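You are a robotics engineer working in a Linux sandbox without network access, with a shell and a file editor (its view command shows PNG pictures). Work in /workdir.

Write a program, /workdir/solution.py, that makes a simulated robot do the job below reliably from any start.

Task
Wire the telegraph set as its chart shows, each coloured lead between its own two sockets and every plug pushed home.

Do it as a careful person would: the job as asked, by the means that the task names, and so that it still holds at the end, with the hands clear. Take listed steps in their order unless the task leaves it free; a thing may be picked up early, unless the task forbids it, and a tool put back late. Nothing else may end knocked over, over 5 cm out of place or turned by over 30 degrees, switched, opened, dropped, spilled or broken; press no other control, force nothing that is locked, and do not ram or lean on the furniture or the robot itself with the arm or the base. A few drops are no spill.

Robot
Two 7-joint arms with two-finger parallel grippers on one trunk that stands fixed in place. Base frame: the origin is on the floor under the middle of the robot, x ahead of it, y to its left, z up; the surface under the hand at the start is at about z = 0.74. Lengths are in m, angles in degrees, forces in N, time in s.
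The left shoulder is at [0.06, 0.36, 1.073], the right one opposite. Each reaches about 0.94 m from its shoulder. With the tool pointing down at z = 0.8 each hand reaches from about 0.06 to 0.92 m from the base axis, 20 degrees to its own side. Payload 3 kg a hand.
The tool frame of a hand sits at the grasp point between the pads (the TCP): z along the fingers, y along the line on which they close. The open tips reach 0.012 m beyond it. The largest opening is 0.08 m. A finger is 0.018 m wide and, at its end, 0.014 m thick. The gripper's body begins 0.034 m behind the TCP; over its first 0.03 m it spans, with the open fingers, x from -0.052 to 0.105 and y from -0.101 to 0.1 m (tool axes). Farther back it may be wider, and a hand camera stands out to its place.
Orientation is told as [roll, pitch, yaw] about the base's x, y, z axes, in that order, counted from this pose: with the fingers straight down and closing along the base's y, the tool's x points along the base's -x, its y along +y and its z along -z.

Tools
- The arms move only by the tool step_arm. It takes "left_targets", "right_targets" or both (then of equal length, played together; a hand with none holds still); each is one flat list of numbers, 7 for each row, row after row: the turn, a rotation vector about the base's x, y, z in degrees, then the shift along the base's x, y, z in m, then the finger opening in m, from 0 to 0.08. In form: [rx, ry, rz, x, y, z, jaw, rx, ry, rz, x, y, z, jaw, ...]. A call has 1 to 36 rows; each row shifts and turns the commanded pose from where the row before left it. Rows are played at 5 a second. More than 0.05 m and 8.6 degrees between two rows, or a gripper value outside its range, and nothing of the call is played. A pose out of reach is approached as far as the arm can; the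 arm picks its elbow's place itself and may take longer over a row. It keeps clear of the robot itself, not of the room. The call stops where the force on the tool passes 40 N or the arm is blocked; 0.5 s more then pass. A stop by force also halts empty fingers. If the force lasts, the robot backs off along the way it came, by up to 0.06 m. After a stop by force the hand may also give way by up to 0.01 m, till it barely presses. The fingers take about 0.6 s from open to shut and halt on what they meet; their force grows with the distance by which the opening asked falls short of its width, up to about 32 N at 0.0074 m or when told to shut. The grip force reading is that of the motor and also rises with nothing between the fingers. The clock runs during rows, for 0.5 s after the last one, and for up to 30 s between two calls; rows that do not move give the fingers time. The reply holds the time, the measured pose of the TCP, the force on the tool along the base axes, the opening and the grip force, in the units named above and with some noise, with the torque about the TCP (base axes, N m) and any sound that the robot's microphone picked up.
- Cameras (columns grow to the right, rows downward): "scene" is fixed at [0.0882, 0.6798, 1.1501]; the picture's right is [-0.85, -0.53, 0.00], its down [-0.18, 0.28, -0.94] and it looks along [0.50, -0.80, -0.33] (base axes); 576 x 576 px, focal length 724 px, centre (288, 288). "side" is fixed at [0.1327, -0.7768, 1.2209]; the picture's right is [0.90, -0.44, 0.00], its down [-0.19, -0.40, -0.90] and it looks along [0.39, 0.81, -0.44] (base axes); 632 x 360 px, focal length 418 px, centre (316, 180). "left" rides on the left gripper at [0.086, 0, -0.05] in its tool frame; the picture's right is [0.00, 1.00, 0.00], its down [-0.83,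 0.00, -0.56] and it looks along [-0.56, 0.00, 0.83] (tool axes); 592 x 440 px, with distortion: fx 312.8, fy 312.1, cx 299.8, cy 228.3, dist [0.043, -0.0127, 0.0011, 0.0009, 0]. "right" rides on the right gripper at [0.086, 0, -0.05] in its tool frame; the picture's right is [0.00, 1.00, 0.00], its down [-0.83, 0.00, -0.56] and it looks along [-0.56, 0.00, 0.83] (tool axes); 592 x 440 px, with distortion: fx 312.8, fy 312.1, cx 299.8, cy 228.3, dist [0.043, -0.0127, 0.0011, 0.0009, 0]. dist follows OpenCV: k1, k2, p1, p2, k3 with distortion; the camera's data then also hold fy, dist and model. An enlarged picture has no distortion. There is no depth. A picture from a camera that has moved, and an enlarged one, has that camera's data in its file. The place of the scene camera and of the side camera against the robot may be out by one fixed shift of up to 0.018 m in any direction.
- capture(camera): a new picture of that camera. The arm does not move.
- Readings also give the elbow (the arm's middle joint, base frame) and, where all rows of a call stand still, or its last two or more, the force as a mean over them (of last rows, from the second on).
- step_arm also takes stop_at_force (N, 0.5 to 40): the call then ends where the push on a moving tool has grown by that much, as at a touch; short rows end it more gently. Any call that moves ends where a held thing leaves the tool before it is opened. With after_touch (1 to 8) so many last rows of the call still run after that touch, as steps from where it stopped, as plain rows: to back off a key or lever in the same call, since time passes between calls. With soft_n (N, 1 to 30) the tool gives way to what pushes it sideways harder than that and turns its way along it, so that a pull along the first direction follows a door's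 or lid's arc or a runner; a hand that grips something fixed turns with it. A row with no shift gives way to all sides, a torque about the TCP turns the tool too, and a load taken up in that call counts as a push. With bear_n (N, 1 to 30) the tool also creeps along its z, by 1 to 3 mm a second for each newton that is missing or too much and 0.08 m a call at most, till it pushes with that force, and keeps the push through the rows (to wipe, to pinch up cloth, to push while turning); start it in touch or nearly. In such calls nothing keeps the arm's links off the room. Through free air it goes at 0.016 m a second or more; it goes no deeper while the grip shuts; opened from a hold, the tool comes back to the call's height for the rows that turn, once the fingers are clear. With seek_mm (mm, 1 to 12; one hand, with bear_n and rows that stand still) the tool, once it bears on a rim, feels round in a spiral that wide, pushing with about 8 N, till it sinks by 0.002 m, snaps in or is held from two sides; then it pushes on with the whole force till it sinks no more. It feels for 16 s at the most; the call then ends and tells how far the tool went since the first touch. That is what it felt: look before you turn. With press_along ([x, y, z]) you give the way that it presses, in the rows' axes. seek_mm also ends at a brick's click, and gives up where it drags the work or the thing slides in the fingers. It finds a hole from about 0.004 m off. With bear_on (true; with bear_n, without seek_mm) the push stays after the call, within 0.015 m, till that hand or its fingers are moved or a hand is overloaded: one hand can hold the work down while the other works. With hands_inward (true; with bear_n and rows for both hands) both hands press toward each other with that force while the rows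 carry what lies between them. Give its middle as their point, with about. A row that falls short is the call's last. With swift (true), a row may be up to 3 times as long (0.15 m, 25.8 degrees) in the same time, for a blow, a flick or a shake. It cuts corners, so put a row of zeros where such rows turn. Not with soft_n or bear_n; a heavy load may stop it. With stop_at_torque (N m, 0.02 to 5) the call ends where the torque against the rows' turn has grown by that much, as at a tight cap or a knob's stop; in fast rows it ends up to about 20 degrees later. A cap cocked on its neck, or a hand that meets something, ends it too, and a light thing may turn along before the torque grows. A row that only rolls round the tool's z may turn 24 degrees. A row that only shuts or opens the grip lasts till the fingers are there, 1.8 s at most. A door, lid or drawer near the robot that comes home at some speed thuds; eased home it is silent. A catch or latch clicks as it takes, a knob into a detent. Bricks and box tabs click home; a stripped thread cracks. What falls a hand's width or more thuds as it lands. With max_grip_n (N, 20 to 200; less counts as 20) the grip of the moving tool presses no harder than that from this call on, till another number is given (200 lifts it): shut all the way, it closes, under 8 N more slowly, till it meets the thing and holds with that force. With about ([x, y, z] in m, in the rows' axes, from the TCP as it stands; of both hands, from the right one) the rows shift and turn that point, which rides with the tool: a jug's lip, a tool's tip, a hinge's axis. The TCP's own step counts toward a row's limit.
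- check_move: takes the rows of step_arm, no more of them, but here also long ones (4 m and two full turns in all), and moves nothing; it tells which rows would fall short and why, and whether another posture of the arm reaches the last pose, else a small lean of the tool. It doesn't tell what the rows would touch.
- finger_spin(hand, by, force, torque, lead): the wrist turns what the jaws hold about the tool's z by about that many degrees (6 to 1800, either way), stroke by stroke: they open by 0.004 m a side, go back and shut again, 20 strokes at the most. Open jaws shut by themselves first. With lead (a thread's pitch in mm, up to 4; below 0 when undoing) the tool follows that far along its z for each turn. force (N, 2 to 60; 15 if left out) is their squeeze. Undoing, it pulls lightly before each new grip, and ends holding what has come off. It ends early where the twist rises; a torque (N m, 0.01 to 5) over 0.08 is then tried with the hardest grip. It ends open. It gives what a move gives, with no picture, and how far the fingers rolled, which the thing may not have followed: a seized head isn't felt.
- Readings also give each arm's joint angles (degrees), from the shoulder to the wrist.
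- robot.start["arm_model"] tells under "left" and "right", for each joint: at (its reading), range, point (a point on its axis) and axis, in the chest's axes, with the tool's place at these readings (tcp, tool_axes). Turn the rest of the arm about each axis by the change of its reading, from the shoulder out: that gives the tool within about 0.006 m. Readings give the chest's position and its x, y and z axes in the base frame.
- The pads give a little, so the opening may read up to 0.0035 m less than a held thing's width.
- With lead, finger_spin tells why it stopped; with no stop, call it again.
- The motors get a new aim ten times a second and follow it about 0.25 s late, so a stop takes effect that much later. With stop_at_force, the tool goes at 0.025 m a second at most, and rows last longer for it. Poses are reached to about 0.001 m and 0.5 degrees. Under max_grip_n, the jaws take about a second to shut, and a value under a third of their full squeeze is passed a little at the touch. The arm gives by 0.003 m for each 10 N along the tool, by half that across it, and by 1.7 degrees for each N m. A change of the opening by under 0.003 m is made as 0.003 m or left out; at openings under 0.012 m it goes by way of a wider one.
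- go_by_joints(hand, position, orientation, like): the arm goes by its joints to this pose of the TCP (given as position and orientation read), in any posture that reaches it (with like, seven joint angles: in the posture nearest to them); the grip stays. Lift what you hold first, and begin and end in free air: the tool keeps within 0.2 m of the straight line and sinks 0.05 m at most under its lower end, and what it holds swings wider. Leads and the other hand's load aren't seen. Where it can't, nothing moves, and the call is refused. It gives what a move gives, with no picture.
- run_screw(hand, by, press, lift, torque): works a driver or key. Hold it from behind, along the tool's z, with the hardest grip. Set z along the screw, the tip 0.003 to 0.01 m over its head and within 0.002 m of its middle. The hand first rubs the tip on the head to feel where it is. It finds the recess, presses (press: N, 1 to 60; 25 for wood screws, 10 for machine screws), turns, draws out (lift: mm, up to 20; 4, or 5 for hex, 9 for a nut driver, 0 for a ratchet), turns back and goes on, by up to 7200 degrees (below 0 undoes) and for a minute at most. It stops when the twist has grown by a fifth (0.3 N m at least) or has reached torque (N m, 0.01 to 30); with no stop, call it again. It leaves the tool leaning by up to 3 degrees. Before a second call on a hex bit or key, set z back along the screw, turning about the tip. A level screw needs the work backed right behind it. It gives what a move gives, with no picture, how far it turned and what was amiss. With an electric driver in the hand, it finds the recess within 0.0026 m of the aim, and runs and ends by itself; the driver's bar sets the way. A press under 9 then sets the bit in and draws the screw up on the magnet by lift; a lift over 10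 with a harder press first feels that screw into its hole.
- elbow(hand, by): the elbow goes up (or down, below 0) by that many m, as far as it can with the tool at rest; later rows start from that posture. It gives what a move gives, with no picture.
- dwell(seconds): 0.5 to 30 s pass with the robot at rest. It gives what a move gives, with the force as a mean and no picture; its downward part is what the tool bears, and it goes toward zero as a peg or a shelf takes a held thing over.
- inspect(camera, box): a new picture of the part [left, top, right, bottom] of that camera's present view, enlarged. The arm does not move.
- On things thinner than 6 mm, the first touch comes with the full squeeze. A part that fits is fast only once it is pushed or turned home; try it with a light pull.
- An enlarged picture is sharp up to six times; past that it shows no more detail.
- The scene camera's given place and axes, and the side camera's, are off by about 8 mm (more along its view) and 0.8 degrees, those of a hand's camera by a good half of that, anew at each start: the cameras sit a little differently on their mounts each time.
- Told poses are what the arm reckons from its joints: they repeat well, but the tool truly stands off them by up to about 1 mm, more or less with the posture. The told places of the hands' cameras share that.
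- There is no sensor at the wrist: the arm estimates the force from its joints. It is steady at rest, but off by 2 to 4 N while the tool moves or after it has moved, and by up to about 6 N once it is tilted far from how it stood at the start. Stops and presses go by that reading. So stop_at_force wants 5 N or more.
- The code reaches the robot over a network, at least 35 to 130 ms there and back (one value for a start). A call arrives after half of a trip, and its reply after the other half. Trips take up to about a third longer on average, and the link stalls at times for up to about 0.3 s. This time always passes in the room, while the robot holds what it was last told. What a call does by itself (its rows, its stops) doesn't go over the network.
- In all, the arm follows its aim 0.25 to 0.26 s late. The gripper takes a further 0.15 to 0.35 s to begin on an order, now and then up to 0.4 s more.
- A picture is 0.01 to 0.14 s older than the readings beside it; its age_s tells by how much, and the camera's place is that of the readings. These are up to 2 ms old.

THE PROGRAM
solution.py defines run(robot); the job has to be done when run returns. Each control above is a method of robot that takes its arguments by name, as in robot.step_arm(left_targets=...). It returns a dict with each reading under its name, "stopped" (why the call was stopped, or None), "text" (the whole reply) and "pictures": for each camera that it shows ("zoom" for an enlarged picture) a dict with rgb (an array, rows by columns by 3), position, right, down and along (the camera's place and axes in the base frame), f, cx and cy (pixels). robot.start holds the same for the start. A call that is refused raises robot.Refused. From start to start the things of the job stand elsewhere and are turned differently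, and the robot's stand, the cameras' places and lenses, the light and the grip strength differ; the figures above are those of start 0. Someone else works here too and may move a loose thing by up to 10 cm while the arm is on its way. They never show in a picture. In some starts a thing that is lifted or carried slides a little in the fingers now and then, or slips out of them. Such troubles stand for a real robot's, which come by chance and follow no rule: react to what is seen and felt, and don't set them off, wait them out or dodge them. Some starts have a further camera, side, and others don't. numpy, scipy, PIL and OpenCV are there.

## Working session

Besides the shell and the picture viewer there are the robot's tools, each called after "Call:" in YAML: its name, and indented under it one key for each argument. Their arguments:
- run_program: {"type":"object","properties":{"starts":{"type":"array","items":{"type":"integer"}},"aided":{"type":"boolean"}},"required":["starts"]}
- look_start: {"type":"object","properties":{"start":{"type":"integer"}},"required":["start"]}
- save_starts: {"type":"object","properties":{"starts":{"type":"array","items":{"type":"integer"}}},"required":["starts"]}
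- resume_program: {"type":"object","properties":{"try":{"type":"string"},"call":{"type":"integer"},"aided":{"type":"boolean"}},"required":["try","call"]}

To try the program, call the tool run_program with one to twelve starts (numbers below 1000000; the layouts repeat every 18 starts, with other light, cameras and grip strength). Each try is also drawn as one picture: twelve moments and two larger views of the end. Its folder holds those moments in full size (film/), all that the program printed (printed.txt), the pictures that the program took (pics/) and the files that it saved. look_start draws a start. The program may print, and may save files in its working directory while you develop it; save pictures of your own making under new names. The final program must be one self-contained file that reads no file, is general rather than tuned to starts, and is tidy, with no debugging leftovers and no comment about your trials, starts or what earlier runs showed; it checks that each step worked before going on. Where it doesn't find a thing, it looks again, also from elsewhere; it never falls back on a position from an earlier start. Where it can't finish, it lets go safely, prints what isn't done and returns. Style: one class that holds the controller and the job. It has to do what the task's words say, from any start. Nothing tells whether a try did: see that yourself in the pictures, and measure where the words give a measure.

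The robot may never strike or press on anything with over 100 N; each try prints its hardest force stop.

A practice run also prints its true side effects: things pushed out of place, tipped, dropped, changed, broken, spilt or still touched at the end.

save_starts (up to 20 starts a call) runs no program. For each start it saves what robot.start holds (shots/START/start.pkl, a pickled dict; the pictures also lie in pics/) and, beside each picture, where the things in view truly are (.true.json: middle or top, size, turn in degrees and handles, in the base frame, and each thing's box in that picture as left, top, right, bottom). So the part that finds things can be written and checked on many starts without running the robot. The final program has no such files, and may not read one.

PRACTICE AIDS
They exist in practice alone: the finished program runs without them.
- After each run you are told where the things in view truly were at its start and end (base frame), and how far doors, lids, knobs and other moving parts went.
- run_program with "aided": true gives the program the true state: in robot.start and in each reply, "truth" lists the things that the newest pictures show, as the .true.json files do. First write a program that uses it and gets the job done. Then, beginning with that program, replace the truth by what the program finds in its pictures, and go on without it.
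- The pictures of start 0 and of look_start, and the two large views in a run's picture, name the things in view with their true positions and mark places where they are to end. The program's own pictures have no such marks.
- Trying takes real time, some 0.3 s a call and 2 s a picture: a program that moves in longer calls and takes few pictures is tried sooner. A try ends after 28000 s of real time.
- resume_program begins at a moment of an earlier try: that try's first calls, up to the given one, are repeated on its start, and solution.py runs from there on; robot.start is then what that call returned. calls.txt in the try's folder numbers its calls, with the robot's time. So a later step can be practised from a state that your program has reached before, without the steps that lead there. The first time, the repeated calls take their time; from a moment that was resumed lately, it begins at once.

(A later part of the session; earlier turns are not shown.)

```bash
cd /workdir && cat src/b_table.py
```

```text
# ---------------------------------------------------------------------------------- the leads

def cells_of(table, points):
    """Rows and columns of points in a map of the table."""
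    index = ((np.atleast_2d(points) - table.corner)[:, :2] / CELL).round().astype(int)
    return tuple(np.clip(index, 0, np.array(table.labels.shape) - 1).T)


def place_of(table, cells):
    """Points for rows and columns of a map of the table."""
    return table.corner + CELL * np.asarray(cells, float) @ np.eye(3)[:2]


def distance_to(mask):
    return cv2.distanceTransform((~mask).astype(np.uint8), cv2.DIST_L2, 5) * CELL


def fit_plug(table, colour, near):
    """The plug of this colour that best matches the map within 0.01 of a point."""
    ahead, aside = np.meshgrid(np.arange(-28, 19) * CELL, np.arange(-12, 13) * CELL)
    radius = np.interp(ahead, [-0.0235, -0.0225, -0.0135, -0.0125], [0.002, 0.00275, 0.004, BARREL_RADIUS])
    inside = np.minimum(radius - np.abs(aside), BARREL / 2 - ahead)
    shape = np.clip(inside / 0.0015 + 0.5, 0, 1).astype(np.float32)
    score = np.clip(table.scores[..., colour], COLOUR_FLOOR[colour] - 0.2, 0.75).astype(np.float32)

    def matches(row, col, yaw, margin):
        cos, sin, _ = heading(yaw)
        turn = np.array([[sin, cos], [cos, -sin]])
        warp = np.column_stack([turn, [col, row] - turn @ [28 + margin, 12 + margin]])
        patch = cv2.warpAffine(score, warp, (47 + 2 * margin, 25 + 2 * margin),
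                               flags=cv2.INTER_LINEAR | cv2.WARP_INVERSE_MAP, borderMode=cv2.BORDER_REPLICATE)
        return cv2.matchTemplate(patch, shape, cv2.TM_CCOEFF_NORMED)

    cell = (near - table.corner)[:2] / CELL
    yaw = max(range(0, 360, 12), key=lambda yaw: matches(*cell, yaw, 10).max())
    offset = np.array(cv2.minMaxLoc(matches(*cell, yaw, 10))[3]) - 10.0
    start = np.append(spread(np.append(cell, 0), yaw, offset[None])[0, :2], yaw)
    best = minimize(lambda x: -matches(*x, 0).item(), start, method="Nelder-Mead",
                    options={"initial_simplex": start + np.vstack([np.zeros(3), np.diag([1, 1, 5])]), "xatol": 0.05})
    return Plug(place_of(table, best.x[:2]), wrap(best.x[2]), -best.fun)


def find_plugs(table, colour):
    """Loose plugs of a colour, the best matches first.  A plug counts only with a cable on it."""
    own = (table.labels == colour) & ~table.on_plugged
    filled = cv2.GaussianBlur(own.astype(np.float32), (0, 0), 5)
    tops = (filled > 0.5) & (filled >= cv2.dilate(filled, np.ones((21, 21), np.uint8)))
    pieces = cv2.connectedComponents(cv2.dilate((table.labels >= 0).astype(np.uint8), disc(5)))[1]
    thin = own & (filled < 0.45)
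    plugs = []
    for cell in cv2.connectedComponentsWithStats(tops.astype(np.uint8))[3][1:, ::-1]:
        plug = fit_plug(table, colour, place_of(table, cell))
        if plug.match > 0.62 and all(np.linalg.norm(plug.place - other.place) > 0.011 for other in plugs):
            cable = place_of(table, np.argwhere(thin & (pieces == pieces[cells_of(table, plug.place)])))
            if (np.linalg.norm(cable - plug.place, axis=1) > 0.05).sum() > 15:
                plugs.append(plug)
    return sorted(plugs, key=lambda plug: -plug.match)


def trace_cable(table, colour, start, end=None):
    """Points every 0.005 along a cable from start to end, or else to the farthest place where it shows."""
    labels = table.labels[::2, ::2]
    own = np.clip(table.scores[::2, ::2, colour], 0, 1)
    cost = np.select([labels == colour, labels >= 0, ~table.open[::2, ::2]], [2.0 - own, 4.0, 6.0], 25.0)
    nodes = np.arange(cost.size).reshape(cost.shape)
    pairs = ((nodes[:, :-1], nodes[:, 1:], 1.0), (nodes[:-1], nodes[1:], 1.0),
             (nodes[:-1, :-1], nodes[1:, 1:], 1.414), (nodes[:-1, 1:], nodes[1:, :-1], 1.414))
    first, second = (np.concatenate([pair[k].ravel() for pair in pairs]) for k in (0, 1))
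    weights = np.concatenate([(cost.flat[a] + cost.flat[b]).ravel() * length / 2 for a, b, length in pairs])

    def node(point):
        return nodes[tuple(index[0] // 2 for index in cells_of(table, point))]

    graph = coo_matrix((weights, (first, second)), shape=(cost.size, cost.size))
    effort, before = dijkstra(graph, directed=False, indices=node(start), return_predecessors=True)
    if end is None:
        pieces = cv2.connectedComponents(cv2.dilate((labels >= 0).astype(np.uint8), disc(5)))[1].ravel()
        path = [np.argmax(effort * (labels.ravel() == colour) * (pieces == pieces[node(start)]))]
    else:
        path = [node(end)]
    while before[path[-1]] >= 0:
        path.append(before[path[-1]])
    points = place_of(table, 2 * np.column_stack(np.unravel_index(path[::-1], cost.shape)))
    points[2:-2] = (points[:-4] + points[1:-3] + points[2:-2] + points[3:-1] + points[4:])[:len(points[2:-2])] / 5
    length = np.append(0, np.cumsum(np.linalg.norm(np.diff(points, axis=0), axis=1)))
    return np.column_stack([np.interp(np.arange(0, length[-1] + 0.002, 0.005), length, axis) for axis in points.T])


def fit_held_plug(view, table_chroma, colour):
    """Front of the barrel and upward pitch of a plug between the fingers, from a view in the hand's frame."""
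    image = cv2.GaussianBlur(np.sqrt(view.rgb.astype(np.float32)), (0, 0), 1.5)
    slopes = np.stack([cv2.Sobel(image, cv2.CV_32F, *order, ksize=3) / 8 for order in ((1, 0), (0, 1))], -1)
    own = cv2.blur((colour_labels(colour_scores(view.rgb, table_chroma)) == colour).astype(np.float32), (5, 5))

    def rim(centres, pitch, radius, angles):
        """Pixels on circles round the plug's axis, and the outward directions there."""
        up = np.array([-np.sin(np.radians(pitch)), 0, np.cos(np.radians(pitch))])
        outward = np.outer(np.cos(np.radians(angles)), up) + np.outer(np.sin(np.radians(angles)), [0, 1, 0])
        pixels = project(view, centres[..., None, :] + radius * outward)
        normals = pixels - project(view, centres)[..., None, :]
        cols, rows = np.moveaxis(np.clip(pixels.round(), 0, np.array(own.shape[::-1]) - 1).astype(int), -1, 0)
        return (rows, cols), normals / np.linalg.norm(normals, axis=-1, keepdims=True)

    def edge(*circle):
        cells, normals = rim(*circle)
        contrast = np.linalg.norm(np.einsum("...cd,...d->...c", slopes[cells], normals), axis=-1)
        return (contrast / (contrast + 0.15)).mean(-1)

    def rear_match(rear, pitch):
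        angles = np.linspace(-150, 150, 61)
        return edge(rear, pitch, 0.0069, angles) + 0.3 * own[rim(rear, pitch, 0.0056, angles)[0]].mean(-1)

    def front_of(rear, pitch):
        return rear + BARREL * np.array([np.cos(np.radians(pitch)), 0, np.sin(np.radians(pitch))])

    def front_match(rear, pitch):
        return edge(front_of(rear, pitch), pitch, 0.0069, np.linspace(-50, 50, 31))

    rears = grid(np.arange(-0.020, 0.0041, 0.0008), np.arange(-0.0028, 0.003, 0.0004), np.arange(-0.016, 0.0041, 0.0004))
    rear = rears[np.argmax(np.concatenate([rear_match(part, -TILT) for part in np.array_split(rears, 12)]))]
    pitch = max(np.arange(-28, 15, 0.5), key=lambda pitch: front_match(rear, pitch) - 0.002 * abs(pitch + TILT))
    start = np.append(rear * 1000, pitch)
    best = minimize(lambda x: -rear_match(x[:3] / 1000, x[3]) - 0.5 * front_match(x[:3] / 1000, x[3]), start,
                    method="Nelder-Mead", options={"initial_simplex": start + np.vstack([np.zeros(4), np.diag([0.6, 0.2, 0.3, 1])])})
    rear, pitch = best.x[:3] / 1000, best.x[3]
    return front_of(rear, pitch), pitch, rear_match(rear, pitch)
```

```bash
cd /workdir && sed -n 1,520p src/c_class.py
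```

```text
class Wiring:
    """The controller and the job.  A step that does not work out raises RuntimeError."""

    def __init__(self, robot):
        self.robot = robot
        self.readings = robot.start
        self.opening = dict.fromkeys(SIDE, OPENING)
        self.shoulder, self.camera, self.mount, self.table_chroma = {}, {}, {}, {}
        for hand in SIDE:
            picture, turn = robot.start["pictures"][hand], self.turn(hand).as_matrix()
            self.camera[hand] = (picture["position"] - self.pose(hand).place) @ turn, camera_axes(picture) @ turn
            self.shoulder[hand] = np.add(robot.start["chest position"], robot.start["arm_model"][hand]["point"][0])
            self.mount[hand] = np.zeros(6)
        self.table_z = 0.74
        self.table = None       # the latest map of the table
        self.set_pose = None
        self.wanted = None      # the colour that each socket is to get
        self.plugged = set()    # sockets that have their plug
        self.holding = {}       # hand: colour of the lead in it
        self.failed_grips = []
        self.rearranged = [0] * len(COLOURS)

    # ------------------------------------------------------------------------------ moving

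    def turn(self, hand):
        return Rotation.from_euler("xyz", self.readings[hand + "_orientation"], degrees=True)

    def pose(self, hand):
        _, pitch, yaw = self.readings[hand + "_orientation"]
        return Pose(np.array(self.readings[hand + "_position"]), self.wrist_yaw(hand, yaw), -pitch)

    @staticmethod
    def wrist_yaw(hand, yaw):
        """The yaw as this wrist turns to it: farther inward than outward."""
        return wrap(yaw + 10 * SIDE[hand]) - 10 * SIDE[hand]

    def rest(self, hand):
        return Pose(np.array([0.42, 0.40 * SIDE[hand], self.table_z + 0.26]), 0.0, 0.0)

    def at_height(self, pose, height):
        return shifted(pose, UP * (self.table_z + height - pose.place[2]))

    def at_set(self, ahead, left, up):
        return set_points(self.set_pose, [ahead, left, up])

    def rows(self, paths, step, angle):
        """Rows that take the hands through their poses together."""
        rows = {hand: [] for hand in paths}
        poses = {hand: self.pose(hand) for hand in paths}
        turns = {hand: self.turn(hand) for hand in paths}
        for goals in zip(*paths.values()):
            changes = {hand: [b - a for a, b in zip(poses[hand], goal)] for hand, goal in zip(paths, goals)}
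            count = int(max(max(np.linalg.norm(way) / step, np.hypot(yaw, tilt) / angle)
                            for way, yaw, tilt in changes.values())) + 1
            for hand, _ in product(paths, range(count)):
                poses[hand] = Pose(*(now + change / count for now, change in zip(poses[hand], changes[hand])))
                twist = (turn_of(poses[hand]) * turns[hand].inv()).as_rotvec(degrees=True)
                turns[hand] = turn_of(poses[hand])
                rows[hand].append([*twist, *(changes[hand][0] / count), self.opening[hand]])
        return rows

    @staticmethod
    def targets(rows, first=0):
        return {hand + "_targets": np.ravel(part[first:first + 36]).tolist() for hand, part in rows.items()}

    def move(self, paths, step=0.04, guard=None):
        """Takes the hands through their poses.  With guard, a push of that size ends the move: then False."""
        rows = self.rows(paths, step, 7.5)
        options = {"stop_at_force": guard} if guard else {}
        for first in range(0, len(next(iter(rows.values()))), 36):
            self.readings = self.robot.step_arm(**self.targets(rows, first), **options)
            if self.readings["stopped"] and guard:
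                return False
            if self.readings["stopped"]:
                raise RuntimeError("the arm was stopped on its way")
        for hand, path in paths.items():
            pose = self.pose(hand)
            if np.linalg.norm(pose.place - path[-1].place) > 0.012 or abs(pose.yaw - path[-1].yaw) > 5:
                raise RuntimeError(f"the {hand} arm fell short")
        return True

    def stay(self, hand, **options):
        self.readings = self.robot.step_arm(**self.targets({hand: [[0.0] * 6 + [self.opening[hand]]] * 2}), **options)

    def set_fingers(self, hand, opening):
        self.opening[hand] = opening
        self.stay(hand)

    def can_move(self, paths):
        return "fall short" not in self.robot.check_move(**self.targets(self.rows(paths, 1.0, 45.0)))["text"]

    def within_reach(self, hand, pose):
        """A quick and rough test of the arm's length and its wrist's range."""
        arm = (pose.place - 0.04 * heading(pose.yaw) - self.shoulder[hand])[:2]
        return 0.28 < np.linalg.norm(arm) < 0.81 and -200 < SIDE[hand] * (pose.yaw - yaw_of(arm)) < 150

    def rise(self, hands):
        """Draws the hands up along their fingers, out of whatever they are next to."""
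        paths = {}
        for hand in hands:
            pose = self.pose(hand)
            missing = max(0.0, self.table_z + SAFE_HEIGHT - pose.place[2])
            first = shifted(pose, turn_of(pose).apply(UP) * min(missing, 0.05))
            paths[hand] = [first, shifted(first, UP * max(0.0, missing - 0.05))]
        self.move(paths)

    def touch_down(self, hand, pose, lift):
        """Lowers the hand at pose till it touches, and eases off by lift.  Gives the height of the touch."""
        self.move({hand: [self.at_height(pose, 0.06)]})
        if self.move({hand: [self.at_height(pose, TIP_DROP + 0.007)]}, step=0.004, guard=8):
            self.move({hand: [self.at_height(pose, TIP_DROP - 0.007)]}, step=0.001, guard=6)
        touch = self.pose(hand).place[2] - self.table_z
        give = 0.0003 * max(0.0, self.readings[hand + "_ft_force"][2])
        self.move({hand: [self.at_height(pose, touch + lift + give)]})
        return touch - TIP_DROP

    # ------------------------------------------------------------------------------ looking

    def aimed(self, hand, target, distance, yaw, elevation):
        """The pose in which the hand's camera looks at target, so steeply and from so far."""
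        centre, axes = self.camera[hand]
        pose = Pose(target, yaw, np.degrees(np.arcsin(-axes[2, 2])) - elevation)
        return shifted(pose, -turn_of(pose).apply(centre + distance * axes[2]))

    def look(self, hand, box=None):
        """A view from the hand's camera, or an enlarged one of a box in its picture."""
        if box is None:
            picture = self.robot.capture(camera=hand)["pictures"][hand]
        else:
            picture = self.robot.inspect(camera=hand, box=box)["pictures"]["zoom"]
        lens = np.array([[picture["f"], 0, picture["cx"] - 0.5],
                         [0, picture.get("fy", picture["f"]), picture["cy"] - 0.5], [0, 0, 1]])
        rgb = np.ascontiguousarray(picture["rgb"], np.uint8)
        if "dist" in picture:
            rgb = cv2.undistort(rgb, lens, np.array(picture["dist"], float))
        axes = camera_axes(picture)
        view = SimpleNamespace(hand=hand, rgb=rgb, lens=lens, told_centre=np.array(picture["position"]),
                               told_axes=axes, hand_turn=axes.T @ self.camera[hand][1])
        return remounted(view, self.mount[hand])

    def look_closely(self, hand, target, half_width):
        """An enlarged view that reaches half_width to either side of target."""
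        picture = self.robot.start["pictures"][hand]
        centre, axes = self.camera[hand]
        seen = axes @ (self.turn(hand).inv().apply(target - self.pose(hand).place) - centre - self.mount[hand][:3])
        size = np.array(picture["rgb"].shape[1::-1])
        half = np.minimum(picture["f"] * half_width / seen[2] * np.array([1.0, 0.75]), size / 2)
        middle = np.clip(picture["f"] * seen[:2] / seen[2] + [picture["cx"], picture["cy"]], half, size - half)
        return self.look(hand, [int(edge) for edge in (*(middle - half), *(middle + half))])

    # ------------------------------------------------------------------------------ the set and its chart

    def free_sockets(self):
        return [socket for socket in range(8) if socket not in self.plugged]

    def sockets_for(self, colour):
        return [socket for socket in self.free_sockets() if self.wanted[socket] == colour]

    def fit_set(self, views, reach, leeway, calibrate=False):
        """Fits the set's pose to the rings in the views, and with calibrate the cameras' mounts too.

        Gives the pose and, for each view, the sockets whose rings agree with it.
        """
        views = [remounted(view, self.mount[view.hand]) for view in views]
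        rings = [find_rings(view, self.set_pose, self.free_sockets(), reach) for view in views]
        start = np.concatenate([self.set_pose, *self.mount.values(), np.zeros(3 * len(views))])
        mount_leeway = np.repeat([0.02, 0.03], 3) * (1.0 if calibrate else 1e-4)
        scale = np.concatenate([leeway, mount_leeway, mount_leeway, np.full(3 * len(views), 0.0004)])

        def misses(x):
            values = start + x * scale
            mounts, places = dict(zip(SIDE, values[5:17].reshape(2, 6))), socket_places(values[:5])
            return [project(remounted(view, mounts[view.hand]), places[list(seen)] + jitter)
                    - np.reshape(list(seen.values()), (-1, 2))
                    for view, seen, jitter in zip(views, rings, values[17:].reshape(-1, 3))]

        def residuals(x):
            errors = np.concatenate(misses(x)).ravel() / 0.25
            return np.append(errors / (1 + errors ** 2 / 9) ** 0.25, x)

        x = least_squares(residuals, np.zeros(len(start))).x
        if calibrate:
            self.mount = dict(zip(SIDE, (start + x * scale)[5:17].reshape(2, 6)))
        agreeing = [[socket for socket, miss in zip(seen, errors) if np.linalg.norm(miss) < 1.5]
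                    for seen, errors in zip(rings, misses(x))]
        return (start + x * scale)[:5], agreeing

    def search_for_set(self):
        """Finds the set roughly, wherever it stands."""
        socket_z = self.table_z + SOCKET_HEIGHT
        for hand, y, distance in (("left", 0.0, 0.48), ("right", -0.15, 0.48), ("left", 0.2, 0.48), ("right", 0.0, 0.55)):
            pose = self.aimed(hand, np.array([0.67, y, socket_z]), distance, 0.0, 42.0)
            self.move({hand: [pose], OTHER[hand]: [self.rest(OTHER[hand])]})
            match, self.set_pose = search_set(self.look(hand), socket_z)
            if match > 0.55:
                return
        self.set_pose = None
        raise RuntimeError("the telegraph set is not to be seen")

    def view_set(self, distance=0.32, yaw=0.0, elevation=45.0):
        """Both hands look at their half of the set's front."""
        self.move({hand: [self.aimed(hand, self.at_set(0, 0.16 * side, 0), distance, self.set_pose[3] + yaw, elevation)]
                   for hand, side in SIDE.items()})
        return [self.look(hand) for hand in SIDE]

    def calibrate(self):
        """Finds the cameras' mounts, the set's pose and the table's height and colour from views all round."""
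        self.search_for_set()
        views = self.view_set()
        for view in views:
            patch = rectify(view, view.rgb, self.at_set(-0.14, 0.16 * SIDE[view.hand] - 0.12, -SOCKET_HEIGHT),
                            0.002 * heading(self.set_pose[3] + 90), 0.002 * heading(self.set_pose[3]), (120, 60))
            self.table_chroma[view.hand] = np.median(chroma_of(patch).reshape(-1, 2), axis=0)
        for stance in ((0.25, 35.0, 42.0), (0.24, 0.0, 65.0), (0.25, -35.0, 42.0), (0.23, 0.0, 32.0)):
            views += self.view_set(*stance)
        for reach in (0.024, 0.024, 0.006):
            self.set_pose, rings = self.fit_set(views, reach, [0.03, 0.03, 0.01, 3.0, 0.5], calibrate=True)
        if min(sum(map(len, rings[0::2])), sum(map(len, rings[1::2]))) < 12:
            self.set_pose = None
            raise RuntimeError("too few sockets show to calibrate the cameras")
        self.table_z = socket_places(self.set_pose)[:, 2].min() - SOCKET_HEIGHT

    def check_set(self):
        """Measures the set's pose anew, searching for the set first if it is no longer where it was."""
        for reach, leeway in ((0.008, [0.005, 0.005, 0.002, 1.0, 0.3]), (0.022, [0.015, 0.015, 0.001, 1.0, 0.1])):
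            set_pose, rings = self.fit_set(self.view_set(), reach, leeway)
            if len(set().union(*rings)) > 0.6 * len(self.free_sockets()):
                self.set_pose = set_pose
                return
            before = self.set_pose
            self.search_for_set()
            if np.linalg.norm(self.set_pose[:3] - before[:3]) < 0.012 and abs(self.set_pose[3] - before[3]) < 2.5:
                self.set_pose = before
                return

    def find_chart(self):
        """Reads the chart behind the set, from other places too if the first view does not do."""
        near = "left" if self.set_pose[1] > 0 else "right"
        for hand, aside, distance, half_width in ((near, 0.0, 0.5, 0.27), (OTHER[near], 0.1, 0.45, 0.25), (near, 0.15, 0.45, 0.27),
                                                  (OTHER[near], 0.3, 0.5, 0.3), (near, 0.35, 0.5, 0.3), (near, 0.0, 0.4, 0.4)):
            target = self.at_set(0.26, aside * SIDE[hand], 0.15)
            paths = {hand: [self.aimed(hand, target, distance, -8.0 * SIDE[hand], 24.0)], OTHER[hand]: [self.rest(OTHER[hand])]}
            if self.can_move(paths):
                self.move(paths)
                self.wanted = read_chart(self.look_closely(hand, target, half_width), self.table_chroma[hand])
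                if self.wanted:
                    return
        raise RuntimeError("the chart cannot be read")

    # ------------------------------------------------------------------------------ the table

    def plug_corners(self, socket):
        return set_points(self.set_pose, grid([0, -BARREL - SLEEVE], SOCKET_Y[socket] + np.array([-0.01, 0.01]), [-0.01, 0.01]))

    def map_table(self, views, corner, size, hide_set=True):
        """A map of the level plane through corner, each cell taken from the nearest camera that sees it."""
        shape = tuple(int(length / CELL) for length in size)
        layers, nearest = np.zeros(shape + (8,), np.float32), np.full(shape, np.inf)
        for view in views:
            tool = view.told_centre - view.hand_turn @ self.camera[view.hand][0]
            fingers = np.vstack([grid([-0.011, 0.011], [-0.031, 0.031], [-0.014]), grid([-0.014, 0.014], [-0.05, 0.05], [0.03])])
            hidden = silhouette(view, tool + fingers @ view.hand_turn.T)
            boxes = grid([-0.002, SET_DEPTH], [-SET_HALF_WIDTH - 0.003, SET_HALF_WIDTH + 0.003], [-SOCKET_HEIGHT, 0.031])
            on_set = silhouette(view, set_points(self.set_pose, np.vstack([boxes, grid([0.03, 0.1], [-0.25, 0.25], [0.115])])))
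            on_plugged = sum((silhouette(view, self.plug_corners(socket)) for socket in self.plugged), 0 * hidden)
            images = (*np.moveaxis(colour_scores(view.rgb, self.table_chroma[view.hand]), -1, 0),
< truncated lines 269-282 >
...f survey(self, shift=(0.0, 0.0, 0.0)):
        """Maps the table from above and gives the unfinished leads that show."""
        middle = np.array([self.set_pose[0] - 0.077, self.set_pose[1] / 2, self.table_z]) + shift
        self.move({hand: [self.aimed(hand, middle + [0, 0.21 * side, 0], 0.375, 0.0, 74.0)] for hand, side in SIDE.items()})
        corner = np.array([self.set_pose[0] - 0.38, -0.62, self.table_z + BARREL_RADIUS])
        table = self.table = self.map_table([self.look(hand) for hand in SIDE], corner, (0.56, 1.24))
        self.move({hand: [self.rest(hand)] for hand in SIDE})
        plugs = {colour: find_plugs(table, colour)[:len(self.sockets_for(colour))] for colour in range(len(COLOURS))}
        self.map_obstacles(sum(plugs.values(), []))
        return [self.describe_lead(colour, found) for colour, found in plugs.items()
                if found or len(self.sockets_for(colour)) == 1]

    def map_obstacles(self, plugs):
        """Adds the table's front edge to the map, and the room left by the set and by the other things."""
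        table = self.table
        middle = table.labels.shape[1] // 2
        greyness = np.median(table.scores[:220, middle - 400:middle + 400, 3], axis=1)
        drops = (greyness[:-10] - greyness[10:]) * table.open[:210, middle - 400:middle + 400].mean(1).round()
        first_row = drops.argmax() + 5 if drops.max() > 0.04 else table.open.any(1).argmax()
        table.edge = table.corner[0] + CELL * first_row

        pieces = cv2.connectedComponents(cv2.dilate((table.labels >= 0).astype(np.uint8), disc(7)))[1]
        on_leads = np.isin(pieces, [pieces[cells_of(table, plug.place)][0] for plug in plugs] + list(np.unique(pieces[table.on_plugged])))
        odd = ((table.scores.max(-1) > 0.32) | (table.light < 0.25)) & table.open & ~(on_leads & (pieces > 0))
        odd[:first_row + 5] = False
        things = cv2.morphologyEx(odd.astype(np.uint8), cv2.MORPH_OPEN, disc(9)) > 0

        places = place_of(table, np.moveaxis(np.indices(odd.shape), 0, -1)) - self.set_pose[:3]
        ahead, left = places @ heading(self.set_pose[3]), places @ heading(self.set_pose[3] + 90)
        table.set_room = distance_to((ahead > 0) & (np.abs(left) < SET_HALF_WIDTH))
        table.room = np.minimum(table.set_room, distance_to(things & (table.set_room > 0.02)))
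        table.plug_room = distance_to((ahead > -BARREL - SLEEVE) & np.any(
            [np.abs(left - SOCKET_Y[socket]) < BARREL_RADIUS for socket in self.plugged] + [ahead > 0.1], axis=0))

    def describe_lead(self, colour, plugs):
        """A lead's course and its loose ends: each with its plug, if that shows, and the hands meant to take it."""
        table = self.table
        sockets = self.sockets_for(colour)
        plugs = sorted(plugs, key=lambda plug: -plug.place[1])
        anchor = None
        if len(sockets) == 1:
            socket = next(socket for socket in self.plugged if self.wanted[socket] == colour)
            anchor = self.at_set(-BARREL - SLEEVE, SOCKET_Y[socket], 0)
        known = [anchor] * (anchor is not None) + [plug.place for plug in plugs]
        path = trace_cable(table, colour, *known)
        plugs += [None] * (len(sockets) - len(plugs))
        ends = [SimpleNamespace(plug=plug, path=course) for plug, course in zip(plugs[::-1], (path[::-1], path))]
        ends.sort(key=lambda end: -end.path[0, 1])
        for end, hand in zip(ends, SIDE):
            end.hands = [hand] if anchor is None else self.hands_for(sockets[0])
            end.grip = end.plug and self.best_grip(self.plug_grips(colour, end.plug, end.hands))
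        over = table.labels[cells_of(table, path)]
        dense = table.labels[cells_of(table, (path[1:] + path[:-1]) / 2)]
        covered = {other for other in {*over, *dense} - {-1, colour} if len(self.sockets_for(other)) == 2}
        trapped = (table.set_room[cells_of(table, path[12 * (anchor is not None):])] < 0.002).sum() > 1
        return SimpleNamespace(colour=colour, ends=ends, anchor=anchor, covered=covered, trapped=trapped)

    # ------------------------------------------------------------------------------ planning grips

    def hands_for(self, socket):
        """The hands that reach a socket, the nearer one first."""
        pose = Pose(self.at_set(-0.018, SOCKET_Y[socket], 0), self.set_pose[3], TILT)
        hands = sorted(SIDE, key=lambda hand: -SIDE[hand] * pose.place[1])
        return [hand for hand in hands if self.within_reach(hand, pose)] or hands[:1]

    def has_room(self, pose):
        table = self.table
        return (table.room[cells_of(table, spread(pose.place, pose.yaw, BODY))].min() > 0.006
                and table.plug_room[cells_of(table, spread(pose.place, pose.yaw, np.vstack([FINGERS, CAMERA])))].min() > 0.005
                and pose.place[0] > table.edge + 0.004)

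    def clutter(self, table, colour, pose):
        """0 where the fingers come down on bare table, over 1 on a loose cable, infinite on a plug or a wired lead."""
        cells = cells_of(table, spread(pose.place, pose.yaw, FINGERS))
        labels = table.labels[cells]
        foreign = (labels >= 0) & (labels != colour)
        if table.bulky[cells][foreign].any() or any(len(self.sockets_for(other)) < 2 for other in set(labels[foreign])):
            return np.inf
        return foreign.any() + foreign.mean()

    def grips(self, colour, place, yaws, hands):
        """Possible grips at a place; yaws gives each yaw its cost."""
        for hand, (yaw, cost) in product(hands, yaws):
            pose = Pose(place, self.wrist_yaw(hand, yaw), TILT)
            if self.within_reach(hand, pose) and self.has_room(pose):
                failures = sum(np.linalg.norm((place - failed)[:2]) < 0.012 for failed in self.failed_grips)
                cost += self.clutter(self.table, colour, pose) + failures - 0.2 * SIDE[hand] * place[1]
                if np.isfinite(cost) and failures < 2:
                    yield Grip(cost, hand, pose)

    def plug_grips(self, colour, plug, hands):
        """Grips along a plug or a little aslant, which the closing fingers set right."""
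        yaws = [(plug.yaw + slant, abs(slant) / 60) for slant in (0, -9, 9, -18, 18)]
        return self.grips(colour, plug.place - GRIP_BEHIND * heading(plug.yaw), yaws, hands)

    def cable_grips(self, colour, path):
        """Grips on bare stretches of a cable, the cheaper the nearer they are to the start of its path."""
        for index in range(8, len(path) - 8, 2):
            along = yaw_of(path[index - 2] - path[index + 2])
            yaws = [(along + slant + back, index / 20 + abs(slant) / 100 + back / 900)
                    for slant, back in product((0, -20, 20, -40, 40), (0, 180))]
            if self.table.labels[cells_of(self.table, path[index])][0] == colour:
                yield from (grip for grip in self.grips(colour, path[index], yaws, SIDE)
                            if self.clutter(self.table, colour, grip.pose) == 0)

    def best_grip(self, grips):
        """The cheapest of these grips that the arm really gets to."""
        for grip in sorted(grips, key=lambda grip: grip.cost)[:12]:
            if self.can_move({grip.hand: [self.at_height(grip.pose, SAFE_HEIGHT), self.at_height(grip.pose, TIP_DROP)]}):
                return grip
        return None

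    def spot_cost(self, colour, place, yaw, hands):
        """How hard a plug would be to grip if it came to lie about there."""
        if place[0] < self.table.edge + 0.04:
            return 20.0
        return np.mean([min((grip.cost for grip in self.grips(colour, near, [(yaw, 0.0)], hands)), default=6.0)
                        for near in spread(place, yaw, np.array([[0, 0], [0.015, 0], [-0.015, 0], [0, 0.012], [0, -0.012]]))])

    def best_drop(self, hand, options):
        """Of (cost, pose) pairs, the cheapest pose at which the hand can come down."""
        for _, pose in sorted(options, key=lambda option: option[0])[:15]:
            if self.can_move({hand: [self.at_height(pose, 0.06), self.at_height(pose, TIP_DROP)]}):
                return pose
        raise RuntimeError("there is no place to lay the lead down")

    # ------------------------------------------------------------------------------ handling leads

    def close_on(self, hand, colour, pose, widths):
        """Comes down at pose and grips; the fingers have to stop within widths."""
        if self.touch_down(hand, pose, 0.0012) < 0.0075:
            self.set_fingers(hand, 0.0)
            if widths[0] < self.readings[hand + "_opening"] < widths[1]:
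                self.holding[hand] = colour
                return
            self.set_fingers(hand, OPENING)
        self.failed_grips.append(pose.place)
        self.rise([hand])
        raise RuntimeError(f"the grip on the {COLOURS[colour]} lead failed")

    def pick_plug(self, colour, grip):
        """Looks at the plug once more from just above it, and takes it."""
        hand = grip.hand
        self.move({hand: [self.at_height(grip.pose, SAFE_HEIGHT)]})
        view = self.look_closely(hand, grip.pose.place, 0.075)
        close = self.map_table([view], grip.pose.place - [0.07, 0.07, 0], (0.14, 0.14))
        plug = fit_plug(close, colour, grip.pose.place + GRIP_BEHIND * heading(grip.pose.yaw))
        slant = wrap(grip.pose.yaw - plug.yaw)
        pose = Pose(plug.place - GRIP_BEHIND * heading(plug.yaw), grip.pose.yaw - slant + np.clip(slant, -18, 18), TILT)
        if plug.match < 0.6 or abs(slant) > 30 or not np.isfinite(self.clutter(close, colour, pose)):
            self.failed_grips.append(grip.pose.place)
            raise RuntimeError(f"the {COLOURS[colour]} plug does not lie as it seemed to")
        self.close_on(hand, colour, pose, (0.0112, 0.0145))

    def pick_cable(self, colour, grip):
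        self.move({grip.hand: [self.at_height(grip.pose, SAFE_HEIGHT)]})
        self.close_on(grip.hand, colour, grip.pose, (0.0008, 0.0075))

    def lay_down(self, hand, pose):
        self.touch_down(hand, pose, 0.0012)
        self.release(hand)

    def release(self, hand):
        self.set_fingers(hand, OPENING)
        self.holding.pop(hand, None)
        self.rise([hand])

    def put_plug_down(self, hand):
        """Lays a held plug where it can be gripped again, with its cable neither taut nor bunched."""
        colour, other = self.holding[hand], OTHER[hand]
        sockets = self.sockets_for(colour)
        hands, centre, radii = [hand], self.pose(hand).place, (0.0, 0.04, 0.08, 0.12)
        if len(sockets) == 1:
            socket = next(socket for socket in self.plugged if self.wanted[socket] == colour)
            hands, centre, radii = self.hands_for(sockets[0]), self.at_set(-0.08, SOCKET_Y[socket], 0), (0.22, 0.26, 0.3, 0.33)
        elif other in self.holding:
            centre, radii = self.pose(other).place, (0.32, 0.36)
        options = []
        for radius, way in product(radii, range(0, 360, 10)):
            yaw = way if min(radii) > 0 else 75.0 * SIDE[hand]
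            pose = self.at_height(Pose(centre + radius * heading(way), self.wrist_yaw(hand, yaw), TILT), 0.06)
            if self.within_reach(hand, pose) and self.has_room(pose):
                travel = np.linalg.norm(pose.place - self.pose(hand).place) + abs(pose.yaw - self.pose(hand).yaw) / 400
                options.append((self.spot_cost(colour, pose.place, yaw, hands) + travel, pose))
        self.rise([hand])
        pose = self.best_drop(hand, options)
        if not self.move({hand: [self.at_height(pose, SAFE_HEIGHT - 0.02), pose]}, guard=15):
            raise RuntimeError(f"the {COLOURS[colour]} lead is caught")
        self.lay_down(hand, pose)

    def pull_free(self, lead):
        """Peels a cable out from under the set by pulling the plug next to that place away from the set."""
        ends = [end for end in lead.ends if end.grip]
        if not ends:
            return self.free_end(lead, lead.ends[0])
        end = min(ends, key=lambda end: np.argmax(self.table.set_room[cells_of(self.table, end.path)] < 0.002))
        hand = end.grip.hand
        self.pick_plug(lead.colour, end.grip)
        start = self.at_height(self.pose(hand), 0.045)
        caught = end.path[np.argmax(self.table.set_room[cells_of(self.table, end.path)] < 0.002)]
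        slack = np.linalg.norm((start.place - caught)[:2])
        aside = np.clip((caught - self.set_pose[:3]) @ heading(self.set_pose[3] + 90), -0.22, 0.22)
        goal = self.at_height(start._replace(place=self.at_set(-min(slack + 0.16, 0.3), aside, 0)), 0.09)
        past = start._replace(place=start.place + heading(self.set_pose[3]) * min(0.0, -0.12 - (start.place - self.set_pose[:3]) @ heading(self.set_pose[3])))
        self.move({hand: [start, self.at_height(past._replace(place=(2 * past.place + goal.place) / 3), 0.06), goal]}, guard=24)
        self.move({hand: [shifted(self.pose(hand), 0.06 * heading(self.set_pose[3]))]}, guard=15)
        self.put_plug_down(hand)

    def rake(self, lead, end):
        """Draws a cable away from the set with the fingertips, next to a plug that the hand has no room at."""
        inward, left = heading(self.set_pose[3]), heading(self.set_pose[3] + 90)
        depth, aside = (self.set_pose[:3] - end.path) @ inward, end.path @ left
        for index in range(8, min(len(end.path), 50)):
            nearest = depth[max(0, index - 10):index + 10][np.abs(aside - aside[index])[max(0, index - 10):index + 10] < 0.018].min()
            start = Pose(end.path[index] + inward * (depth[index] - nearest + 0.013), self.set_pose[3], 15.0)
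            if nearest < 0.043 or not np.isfinite(self.clutter(self.table, lead.colour, start)):
                continue
            stroke = -inward * np.clip(0.13 - depth[index], 0.04, 0.1)
            grip = self.best_grip(Grip(-side * start.place[1], hand, start) for hand, side in SIDE.items())
            if grip:
                self.opening[grip.hand] = 0.0
                self.move({grip.hand: [self.at_height(start, SAFE_HEIGHT)]})
                if self.touch_down(grip.hand, start, 0.0006) < 0.0075:
                    self.move({grip.hand: [shifted(self.pose(grip.hand), stroke)]}, guard=15)
                    self.move({grip.hand: [shifted(self.pose(grip.hand), 0.008 * inward + 0.03 * UP)]})
                self.rise([grip.hand])
                self.opening[grip.hand] = OPENING
                return True
        return False

    def drag(self, lead, end):
        """Takes the lead as near to an end as it can be gripped, and draws that end to a better place."""
        far = next((other for other in lead.ends if other is not end), None)
        grip = self.best_grip(self.cable_grips(lead.colour, end.path))
        by_plug = not grip and far and far.grip
        grip = grip or by_plug
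        if not grip:
            raise RuntimeError(f"the {COLOURS[lead.colour]} lead cannot be gripped anywhere")
        hand, held = grip.hand, grip.pose.place
```

```bash
cd /workdir && sed -n 266,284p src/c_class.py; echo ..........; sed -n 520,790p src/c_class.py
```

```text
            on_set = silhouette(view, set_points(self.set_pose, np.vstack([boxes, grid([0.03, 0.1], [-0.25, 0.25], [0.115])])))
            on_plugged = sum((silhouette(view, self.plug_corners(socket)) for socket in self.plugged), 0 * hidden)
            images = (*np.moveaxis(colour_scores(view.rgb, self.table_chroma[view.hand]), -1, 0),
                      view.rgb.max(-1) / np.median(view.rgb.max(-1)), on_set * hide_set, on_plugged, 1 - hidden)
            seen = np.dstack([rectify(view, image.astype(np.float32), corner, [0, CELL, 0], [CELL, 0, 0], shape[::-1])
                              for image in images])
            distance = np.where(seen[..., 7] > 0.99, np.abs(corner[1] + CELL * np.arange(shape[1]) - view.centre[1]), np.inf)
            layers[distance < nearest] = seen[distance < nearest]
            nearest = np.minimum(distance, nearest)
        is_open = np.isfinite(nearest) & (layers[..., 5] < 0.5)
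        scores = layers[..., :4] * is_open[..., None]
        labels = colour_labels(scores)
        bulky = [cv2.morphologyEx((labels == colour).astype(np.uint8), cv2.MORPH_OPEN, disc(9)) for colour in range(4)]
        return SimpleNamespace(corner=corner, open=is_open, scores=scores, labels=labels, bulky=np.any(bulky, axis=0),
                               light=layers[..., 4], on_plugged=layers[..., 6] > 0.5)

    def survey(self, shift=(0.0, 0.0, 0.0)):
        """Maps the table from above and gives the unfinished leads that show."""
        middle = np.array([self.set_pose[0] - 0.077, self.set_pose[1] / 2, self.table_z]) + shift
..........
        hand, held = grip.hand, grip.pose.place

        def trailing(tail, goal):
            """Where the end of a stretch of cable comes to lie, and how it points."""
            way, length = (tail - goal) * [1, 1, 0], np.linalg.norm((tail - held)[:2])
            return goal + way * min(1.0, length / np.linalg.norm(way)), yaw_of(way), np.linalg.norm(way) - length

        options = []
        for distance, way in product((0.05, 0.08, 0.11, 0.15, 0.2), range(0, 360, 20)):
            goal = held + distance * heading(way)
            place, yaw, pulled = trailing(end.path[0], goal)
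            swing = wrap(yaw - yaw_of(end.path[0] - held))
            pose = Pose(goal, grip.pose.yaw + swing, TILT)
            if pulled < 0.02 or abs(swing) > 70 or goal[0] < self.table.edge + 0.03 or not self.has_room(pose):
                continue
            cost = self.spot_cost(lead.colour, place, yaw, end.hands) + 5 * distance + abs(swing) / 150
            place, yaw, pulled = trailing(end.path[-1], goal)
            if far and pulled > 0.02:
                cost += 0.5 * self.spot_cost(lead.colour, place, yaw, far.hands)
            if self.within_reach(hand, pose) and (far or pulled < 0.01):
                options.append((cost, pose))
        pose = self.best_drop(hand, options)
        (self.pick_plug if by_plug else self.pick_cable)(lead.colour, grip)
        self.move({hand: [self.at_height(self.pose(hand), 0.035), self.at_height(pose, 0.035)]}, guard=18)
        self.lay_down(hand, self.pose(hand))

    def near_set(self, end):
        """Whether it is the set that keeps the hand from this end."""
        return not end.grip and self.table.set_room[cells_of(self.table, end.path[0])][0] < 0.112

    def free_end(self, lead, end):
        if not (self.near_set(end) and self.rake(lead, end)):
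            self.drag(lead, end)

    # ------------------------------------------------------------------------------ plugging in

    def waiting_pose(self, hand, socket, side=0):
        """A place above the table, in front of a socket or a hand's width to one side of it."""
        pose = Pose(self.at_set(-0.15, SOCKET_Y[socket] + 0.28 * side, 0), self.set_pose[3], TILT)
        return self.at_height(pose, SAFE_HEIGHT)

    def lift_by_both_plugs(self):
        """Lifts the lead up and back, past the ends of wired leads, which slip off it and so end up beneath it."""
        middle = (self.pose("left").place[1] + self.pose("right").place[1]) / 2
        inward = heading(self.set_pose[3])
        paths, turned = {}, {}
        for hand, side in SIDE.items():
            pose = self.pose(hand)
            back = Pose(self.at_set(-0.25, middle - self.set_pose[1] + 0.215 * side, 0.22), 80.0 * side + self.set_pose[3], TILT)
            paths[hand] = [shifted(pose, 0.05 * UP - 0.03 * inward), back]
            turned[hand] = [Pose(self.at_set(-0.2, middle - self.set_pose[1] + 0.15 * side, 0.22), self.set_pose[3], TILT)]
        if not self.move(paths, guard=20):
            raise RuntimeError("the lead is caught")
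        self.move(turned, step=0.025)

    def lift_by_one_plug(self, hand, socket):
        pose, goal = self.pose(hand), self.waiting_pose(hand, socket)
        way = (goal.place - pose.place) * [1, 1, 0]
        clear = self.at_height(shifted(pose, way * min(1.0, 0.05 / np.linalg.norm(way))), SAFE_HEIGHT)
        if not self.move({hand: [shifted(pose, 0.02 * UP), clear, goal]}, guard=20):
            raise RuntimeError("the lead is caught")

    def held_plug(self, hand):
        """Front of the held plug's barrel and its pitch, in the hand's frame."""
        if self.readings[hand + "_opening"] < 0.009:
            self.release(hand)
            raise RuntimeError("the plug has slipped out of the fingers")
        view = self.look_closely(hand, self.pose(hand).place - 0.008 * UP, 0.028)
        view.told_centre, view.told_axes = self.camera[hand]
        view.hand_turn = np.eye(3)
        front, pitch, match = fit_held_plug(remounted(view, self.mount[hand]), self.table_chroma[hand], self.holding[hand])
        if match < 0.7 or not -24 < pitch < -2 or not 0.011 < front[0] < 0.028:
            raise RuntimeError("the plug sits badly in the fingers")
        return front, pitch

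    def aim_at(self, hand, socket):
        """Brings the plug before its socket and gives the socket's place as this hand's camera sees it."""
        other = OTHER[hand]
        for _ in range(2):
            aim = Pose(self.at_set(-0.075, SOCKET_Y[socket], 0.06), self.set_pose[3], TILT)
            aside = self.waiting_pose(other, socket, SIDE[other]) if other in self.holding else self.rest(other)
            paths = {hand: [self.waiting_pose(hand, socket), aim], other: [aside, aside]}
            if not self.can_move(paths):
                raise RuntimeError(f"the {hand} hand does not reach {SOCKET_NAMES[socket]}")
            self.move(paths, step=0.025)
            view = self.look(hand)
            set_pose, (rings,) = self.fit_set([view], 0.007, [0.002, 0.003, 0.002, 0.3, 0.1])
            if socket in rings:
                return socket_places(set_pose)[socket]
            self.move({hand: [self.waiting_pose(hand, socket)]}, step=0.025)
            back = self.aimed(hand, self.at_set(0, SOCKET_Y[socket], 0), 0.36, self.set_pose[3], 40.0)
            self.move({hand: [back]}, step=0.025)
            match, set_pose = search_set(self.look(hand), self.table_z + SOCKET_HEIGHT)
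            if match > 0.4 and np.linalg.norm(set_pose[:3] - self.set_pose[:3]) > 0.008:
                self.set_pose = set_pose
                self.set_pose = self.fit_set([self.look(hand)], 0.02, [0.015, 0.015, 0.001, 1.0, 0.1])[0]
        raise RuntimeError(f"{SOCKET_NAMES[socket]} is not to be seen")

    def push_home(self, hand, place, front):
        """Feels for the hole and pushes; tells whether the plug went home."""
        inward = heading(self.set_pose[3])

        def gap():
            return (place - self.pose(hand).place - self.turn(hand).apply(front)) @ inward

        self.stay(hand, bear_n=22, seek_mm=5, press_along=inward.tolist())
        if "snap" not in self.readings["text"] and gap() < PIN - 0.003:
            self.stay(hand, bear_n=30, seek_mm=1, press_along=inward.tolist())
        return "snap" in self.readings["text"] or gap() < 0.001

    def insert(self, hand, socket):
        inward = heading(self.set_pose[3])
        for _ in range(3):
            place = self.aim_at(hand, socket)
            inward = heading(self.set_pose[3])
            front, pitch = self.held_plug(hand)
            level = Pose(place, self.set_pose[3], np.clip(-pitch, 10.0, 18.0))
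            tip = front + PIN * np.array([np.cos(np.radians(pitch)), 0, np.sin(np.radians(pitch))])
            touching = shifted(level, -turn_of(level).apply(tip))
            self.move({hand: [shifted(touching, -0.02 * inward)]}, step=0.02)
            if self.move({hand: [shifted(touching, -0.004 * inward)]}, guard=10) and self.push_home(hand, place, front):
                self.plugged.add(socket)
                self.release(hand)
                return
            self.move({hand: [shifted(self.pose(hand), -0.04 * inward)]}, step=0.01)
            self.rise([hand])
        raise RuntimeError(f"the plug does not go into {SOCKET_NAMES[socket]}")

    def wire(self, lead):
        """Plugs in both ends of a lead, held at the same time, or else the one end that can be had."""
        sockets = self.sockets_for(lead.colour)
        grips = [end.grip for end in lead.ends if end.grip]
        if len(grips) == 2 and np.linalg.norm(grips[0].pose.place - grips[1].pose.place) > 0.36:
            for grip in grips:
                self.pick_plug(lead.colour, grip)
            self.lift_by_both_plugs()
            jobs = sorted(zip(SIDE, sockets), key=lambda job: -SIDE[job[0]] * self.at_set(0, SOCKET_Y[job[1]], 0)[1])
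        else:
            grip = min(grips, key=lambda grip: grip.cost)
            jobs = [(grip.hand, sockets[0 if grip.hand == "left" else -1])]
            self.pick_plug(lead.colour, grip)
            self.lift_by_one_plug(*jobs[0])
        for hand, socket in jobs:
            try:
                self.insert(hand, socket)
            except RuntimeError as trouble:
                print(f"{COLOURS[lead.colour]} lead: {trouble}")
                self.rise([hand])

    def check_plugs(self):
        """Looks down on the plugs; gives those that stand out, each with its place, and forgets missing ones."""
        targets = {hand: self.at_set(-0.015, 0.14 * side, 0) for hand, side in SIDE.items()}
        self.move({hand: [self.aimed(hand, target, 0.27, self.set_pose[3], 80.0)] for hand, target in targets.items()})
        proud = {}
        for hand, sockets in zip(SIDE, (range(4), range(4, 8))):
            close = self.map_table([self.look_closely(hand, targets[hand], 0.15)], targets[hand] - [0.12, 0.16, 0], (0.24, 0.32), False)
            gaps = {}
            for socket in sockets:
                home = self.at_set(-BARREL / 2, SOCKET_Y[socket], 0)
                plug = fit_plug(close, self.wanted[socket], home - 0.004 * heading(self.set_pose[3]))
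                if plug.match > 0.6 and abs(wrap(plug.yaw - self.set_pose[3])) < 15:
                    gaps[socket] = (home - plug.place) @ heading(self.set_pose[3])
                else:
                    self.plugged.discard(socket)
            usual = np.clip(np.median([0.0, *gaps.values()]), -0.0015, 0.0015)
            proud.update({socket: gap - usual for socket, gap in gaps.items() if gap - usual > 0.0016})
        return proud

    def push_again(self, socket, gap):
        hand = self.hands_for(socket)[0]
        place = self.at_set(0, SOCKET_Y[socket], 0)
        pose = Pose(self.at_set(-gap - BARREL / 2 - GRIP_BEHIND, SOCKET_Y[socket], 0.007), self.set_pose[3], TILT)
        above = shifted(pose, 0.05 * turn_of(pose).apply(UP) - 0.01 * heading(pose.yaw))
        self.move({hand: [self.at_height(above, SAFE_HEIGHT), above], OTHER[hand]: [self.rest(OTHER[hand])] * 2})
        if self.move({hand: [pose]}, guard=10):
            self.set_fingers(hand, 0.0)
            self.push_home(hand, place, turn_of(pose).inv().apply(place - gap * heading(pose.yaw) - pose.place))
        self.release(hand)

    # ------------------------------------------------------------------------------ the job

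    def exposure(self, lead, other):
        """How many of a lead's loose plugs the other lead would be likely to cover once it is wired."""
        ys = SOCKET_Y[[socket for socket in range(8) if self.wanted[socket] == other.colour]]
        depth = (CABLE - np.ptp(ys)) / 2 + 0.06
        arc = np.linspace(0, np.pi, 30)
        loop = set_points(self.set_pose, np.column_stack([-depth * np.sin(arc) ** 0.5, ys.mean() + (np.ptp(ys) / 2 + 0.015) * np.cos(arc), 0 * arc]))
        return sum(np.exp(-(np.linalg.norm((loop - end.path[0])[:, :2], axis=1).min() / 0.05) ** 2) for end in lead.ends)

    def urgency(self, lead, leads):
        """Sort key of the leads: half-wired and uppermost ones first, then those with the least in their way."""
        trouble = sum(end.grip.cost if end.grip else 3.0 for end in lead.ends) + self.rearranged[lead.colour]
        harm = sum(self.exposure(other, lead) - self.exposure(lead, other) for other in leads if other is not lead)
        return 10 * len(lead.covered) - 4 * (lead.anchor is not None) + trouble + 1.5 * harm

    def next_lead(self):
        """Surveys the table, from other places if a plug does not show, and takes one step on the best lead."""
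        for shift in ((0, 0, 0), (0.08, 0, 0.04), (-0.06, 0, 0.08)):
            leads = self.survey(shift)
            if sum(end.plug is not None for lead in leads for end in lead.ends) == len(self.free_sockets()):
                break
        if not leads:
            raise RuntimeError("the remaining leads are not to be seen")
        leads.sort(key=lambda lead, every=tuple(leads): self.urgency(lead, every))
        for lead in leads:
            cramped = [end for end in lead.ends if self.near_set(end)]
            if (lead.trapped or cramped) and self.rearranged[lead.colour] < 5:
                self.rearranged[lead.colour] += 1
                return self.pull_free(lead) if lead.trapped else self.free_end(lead, cramped[0])
        lead = leads[0]
        blocked = [end for end in lead.ends if not end.grip]
        if len(blocked) == len(lead.ends) or blocked and self.rearranged[lead.colour] < 7:
            self.rearranged[lead.colour] += 1
            return self.free_end(lead, blocked[0])
        return self.wire(lead)

    def step(self):
        """Does the next thing that needs doing; tells whether the job is done."""
        if self.set_pose is None and not self.wanted:
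            self.calibrate()
        if not self.wanted:
            self.find_chart()
        if self.free_sockets():
            self.check_set()
            self.next_lead()
            return False
        proud = self.check_plugs()
        for socket, gap in proud.items():
            self.push_again(socket, gap)
        return not proud and not self.free_sockets()

    def let_go(self):
        """Lays down what the hands still hold and lifts them clear."""
        for hand in list(self.holding):
            try:
                if self.readings[hand + "_opening"] > 0.009:
                    self.put_plug_down(hand)
            except RuntimeError as trouble:
                print(f"laying a plug down: {trouble}")
            if hand in self.holding:
                self.lay_down(hand, self.pose(hand))
        self.opening = dict.fromkeys(SIDE, OPENING)
        self.rise(SIDE)

    def run(self):
        done = False
        for _ in range(30):
            for action in (self.step, self.let_go):
                try:
                    done = action() or done
                except (RuntimeError, self.robot.Refused) as trouble:
                    print(f"setback: {trouble}")
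            if done:
                break
        self.move({hand: [self.rest(hand)] for hand in SIDE})
        if done:
            print("all four leads are wired as the chart shows, and every plug is home")
        else:
            print("not done; sockets without a plug:", [SOCKET_NAMES[socket] for socket in self.free_sockets()])


def run(robot):
    Wiring(robot).run()
```

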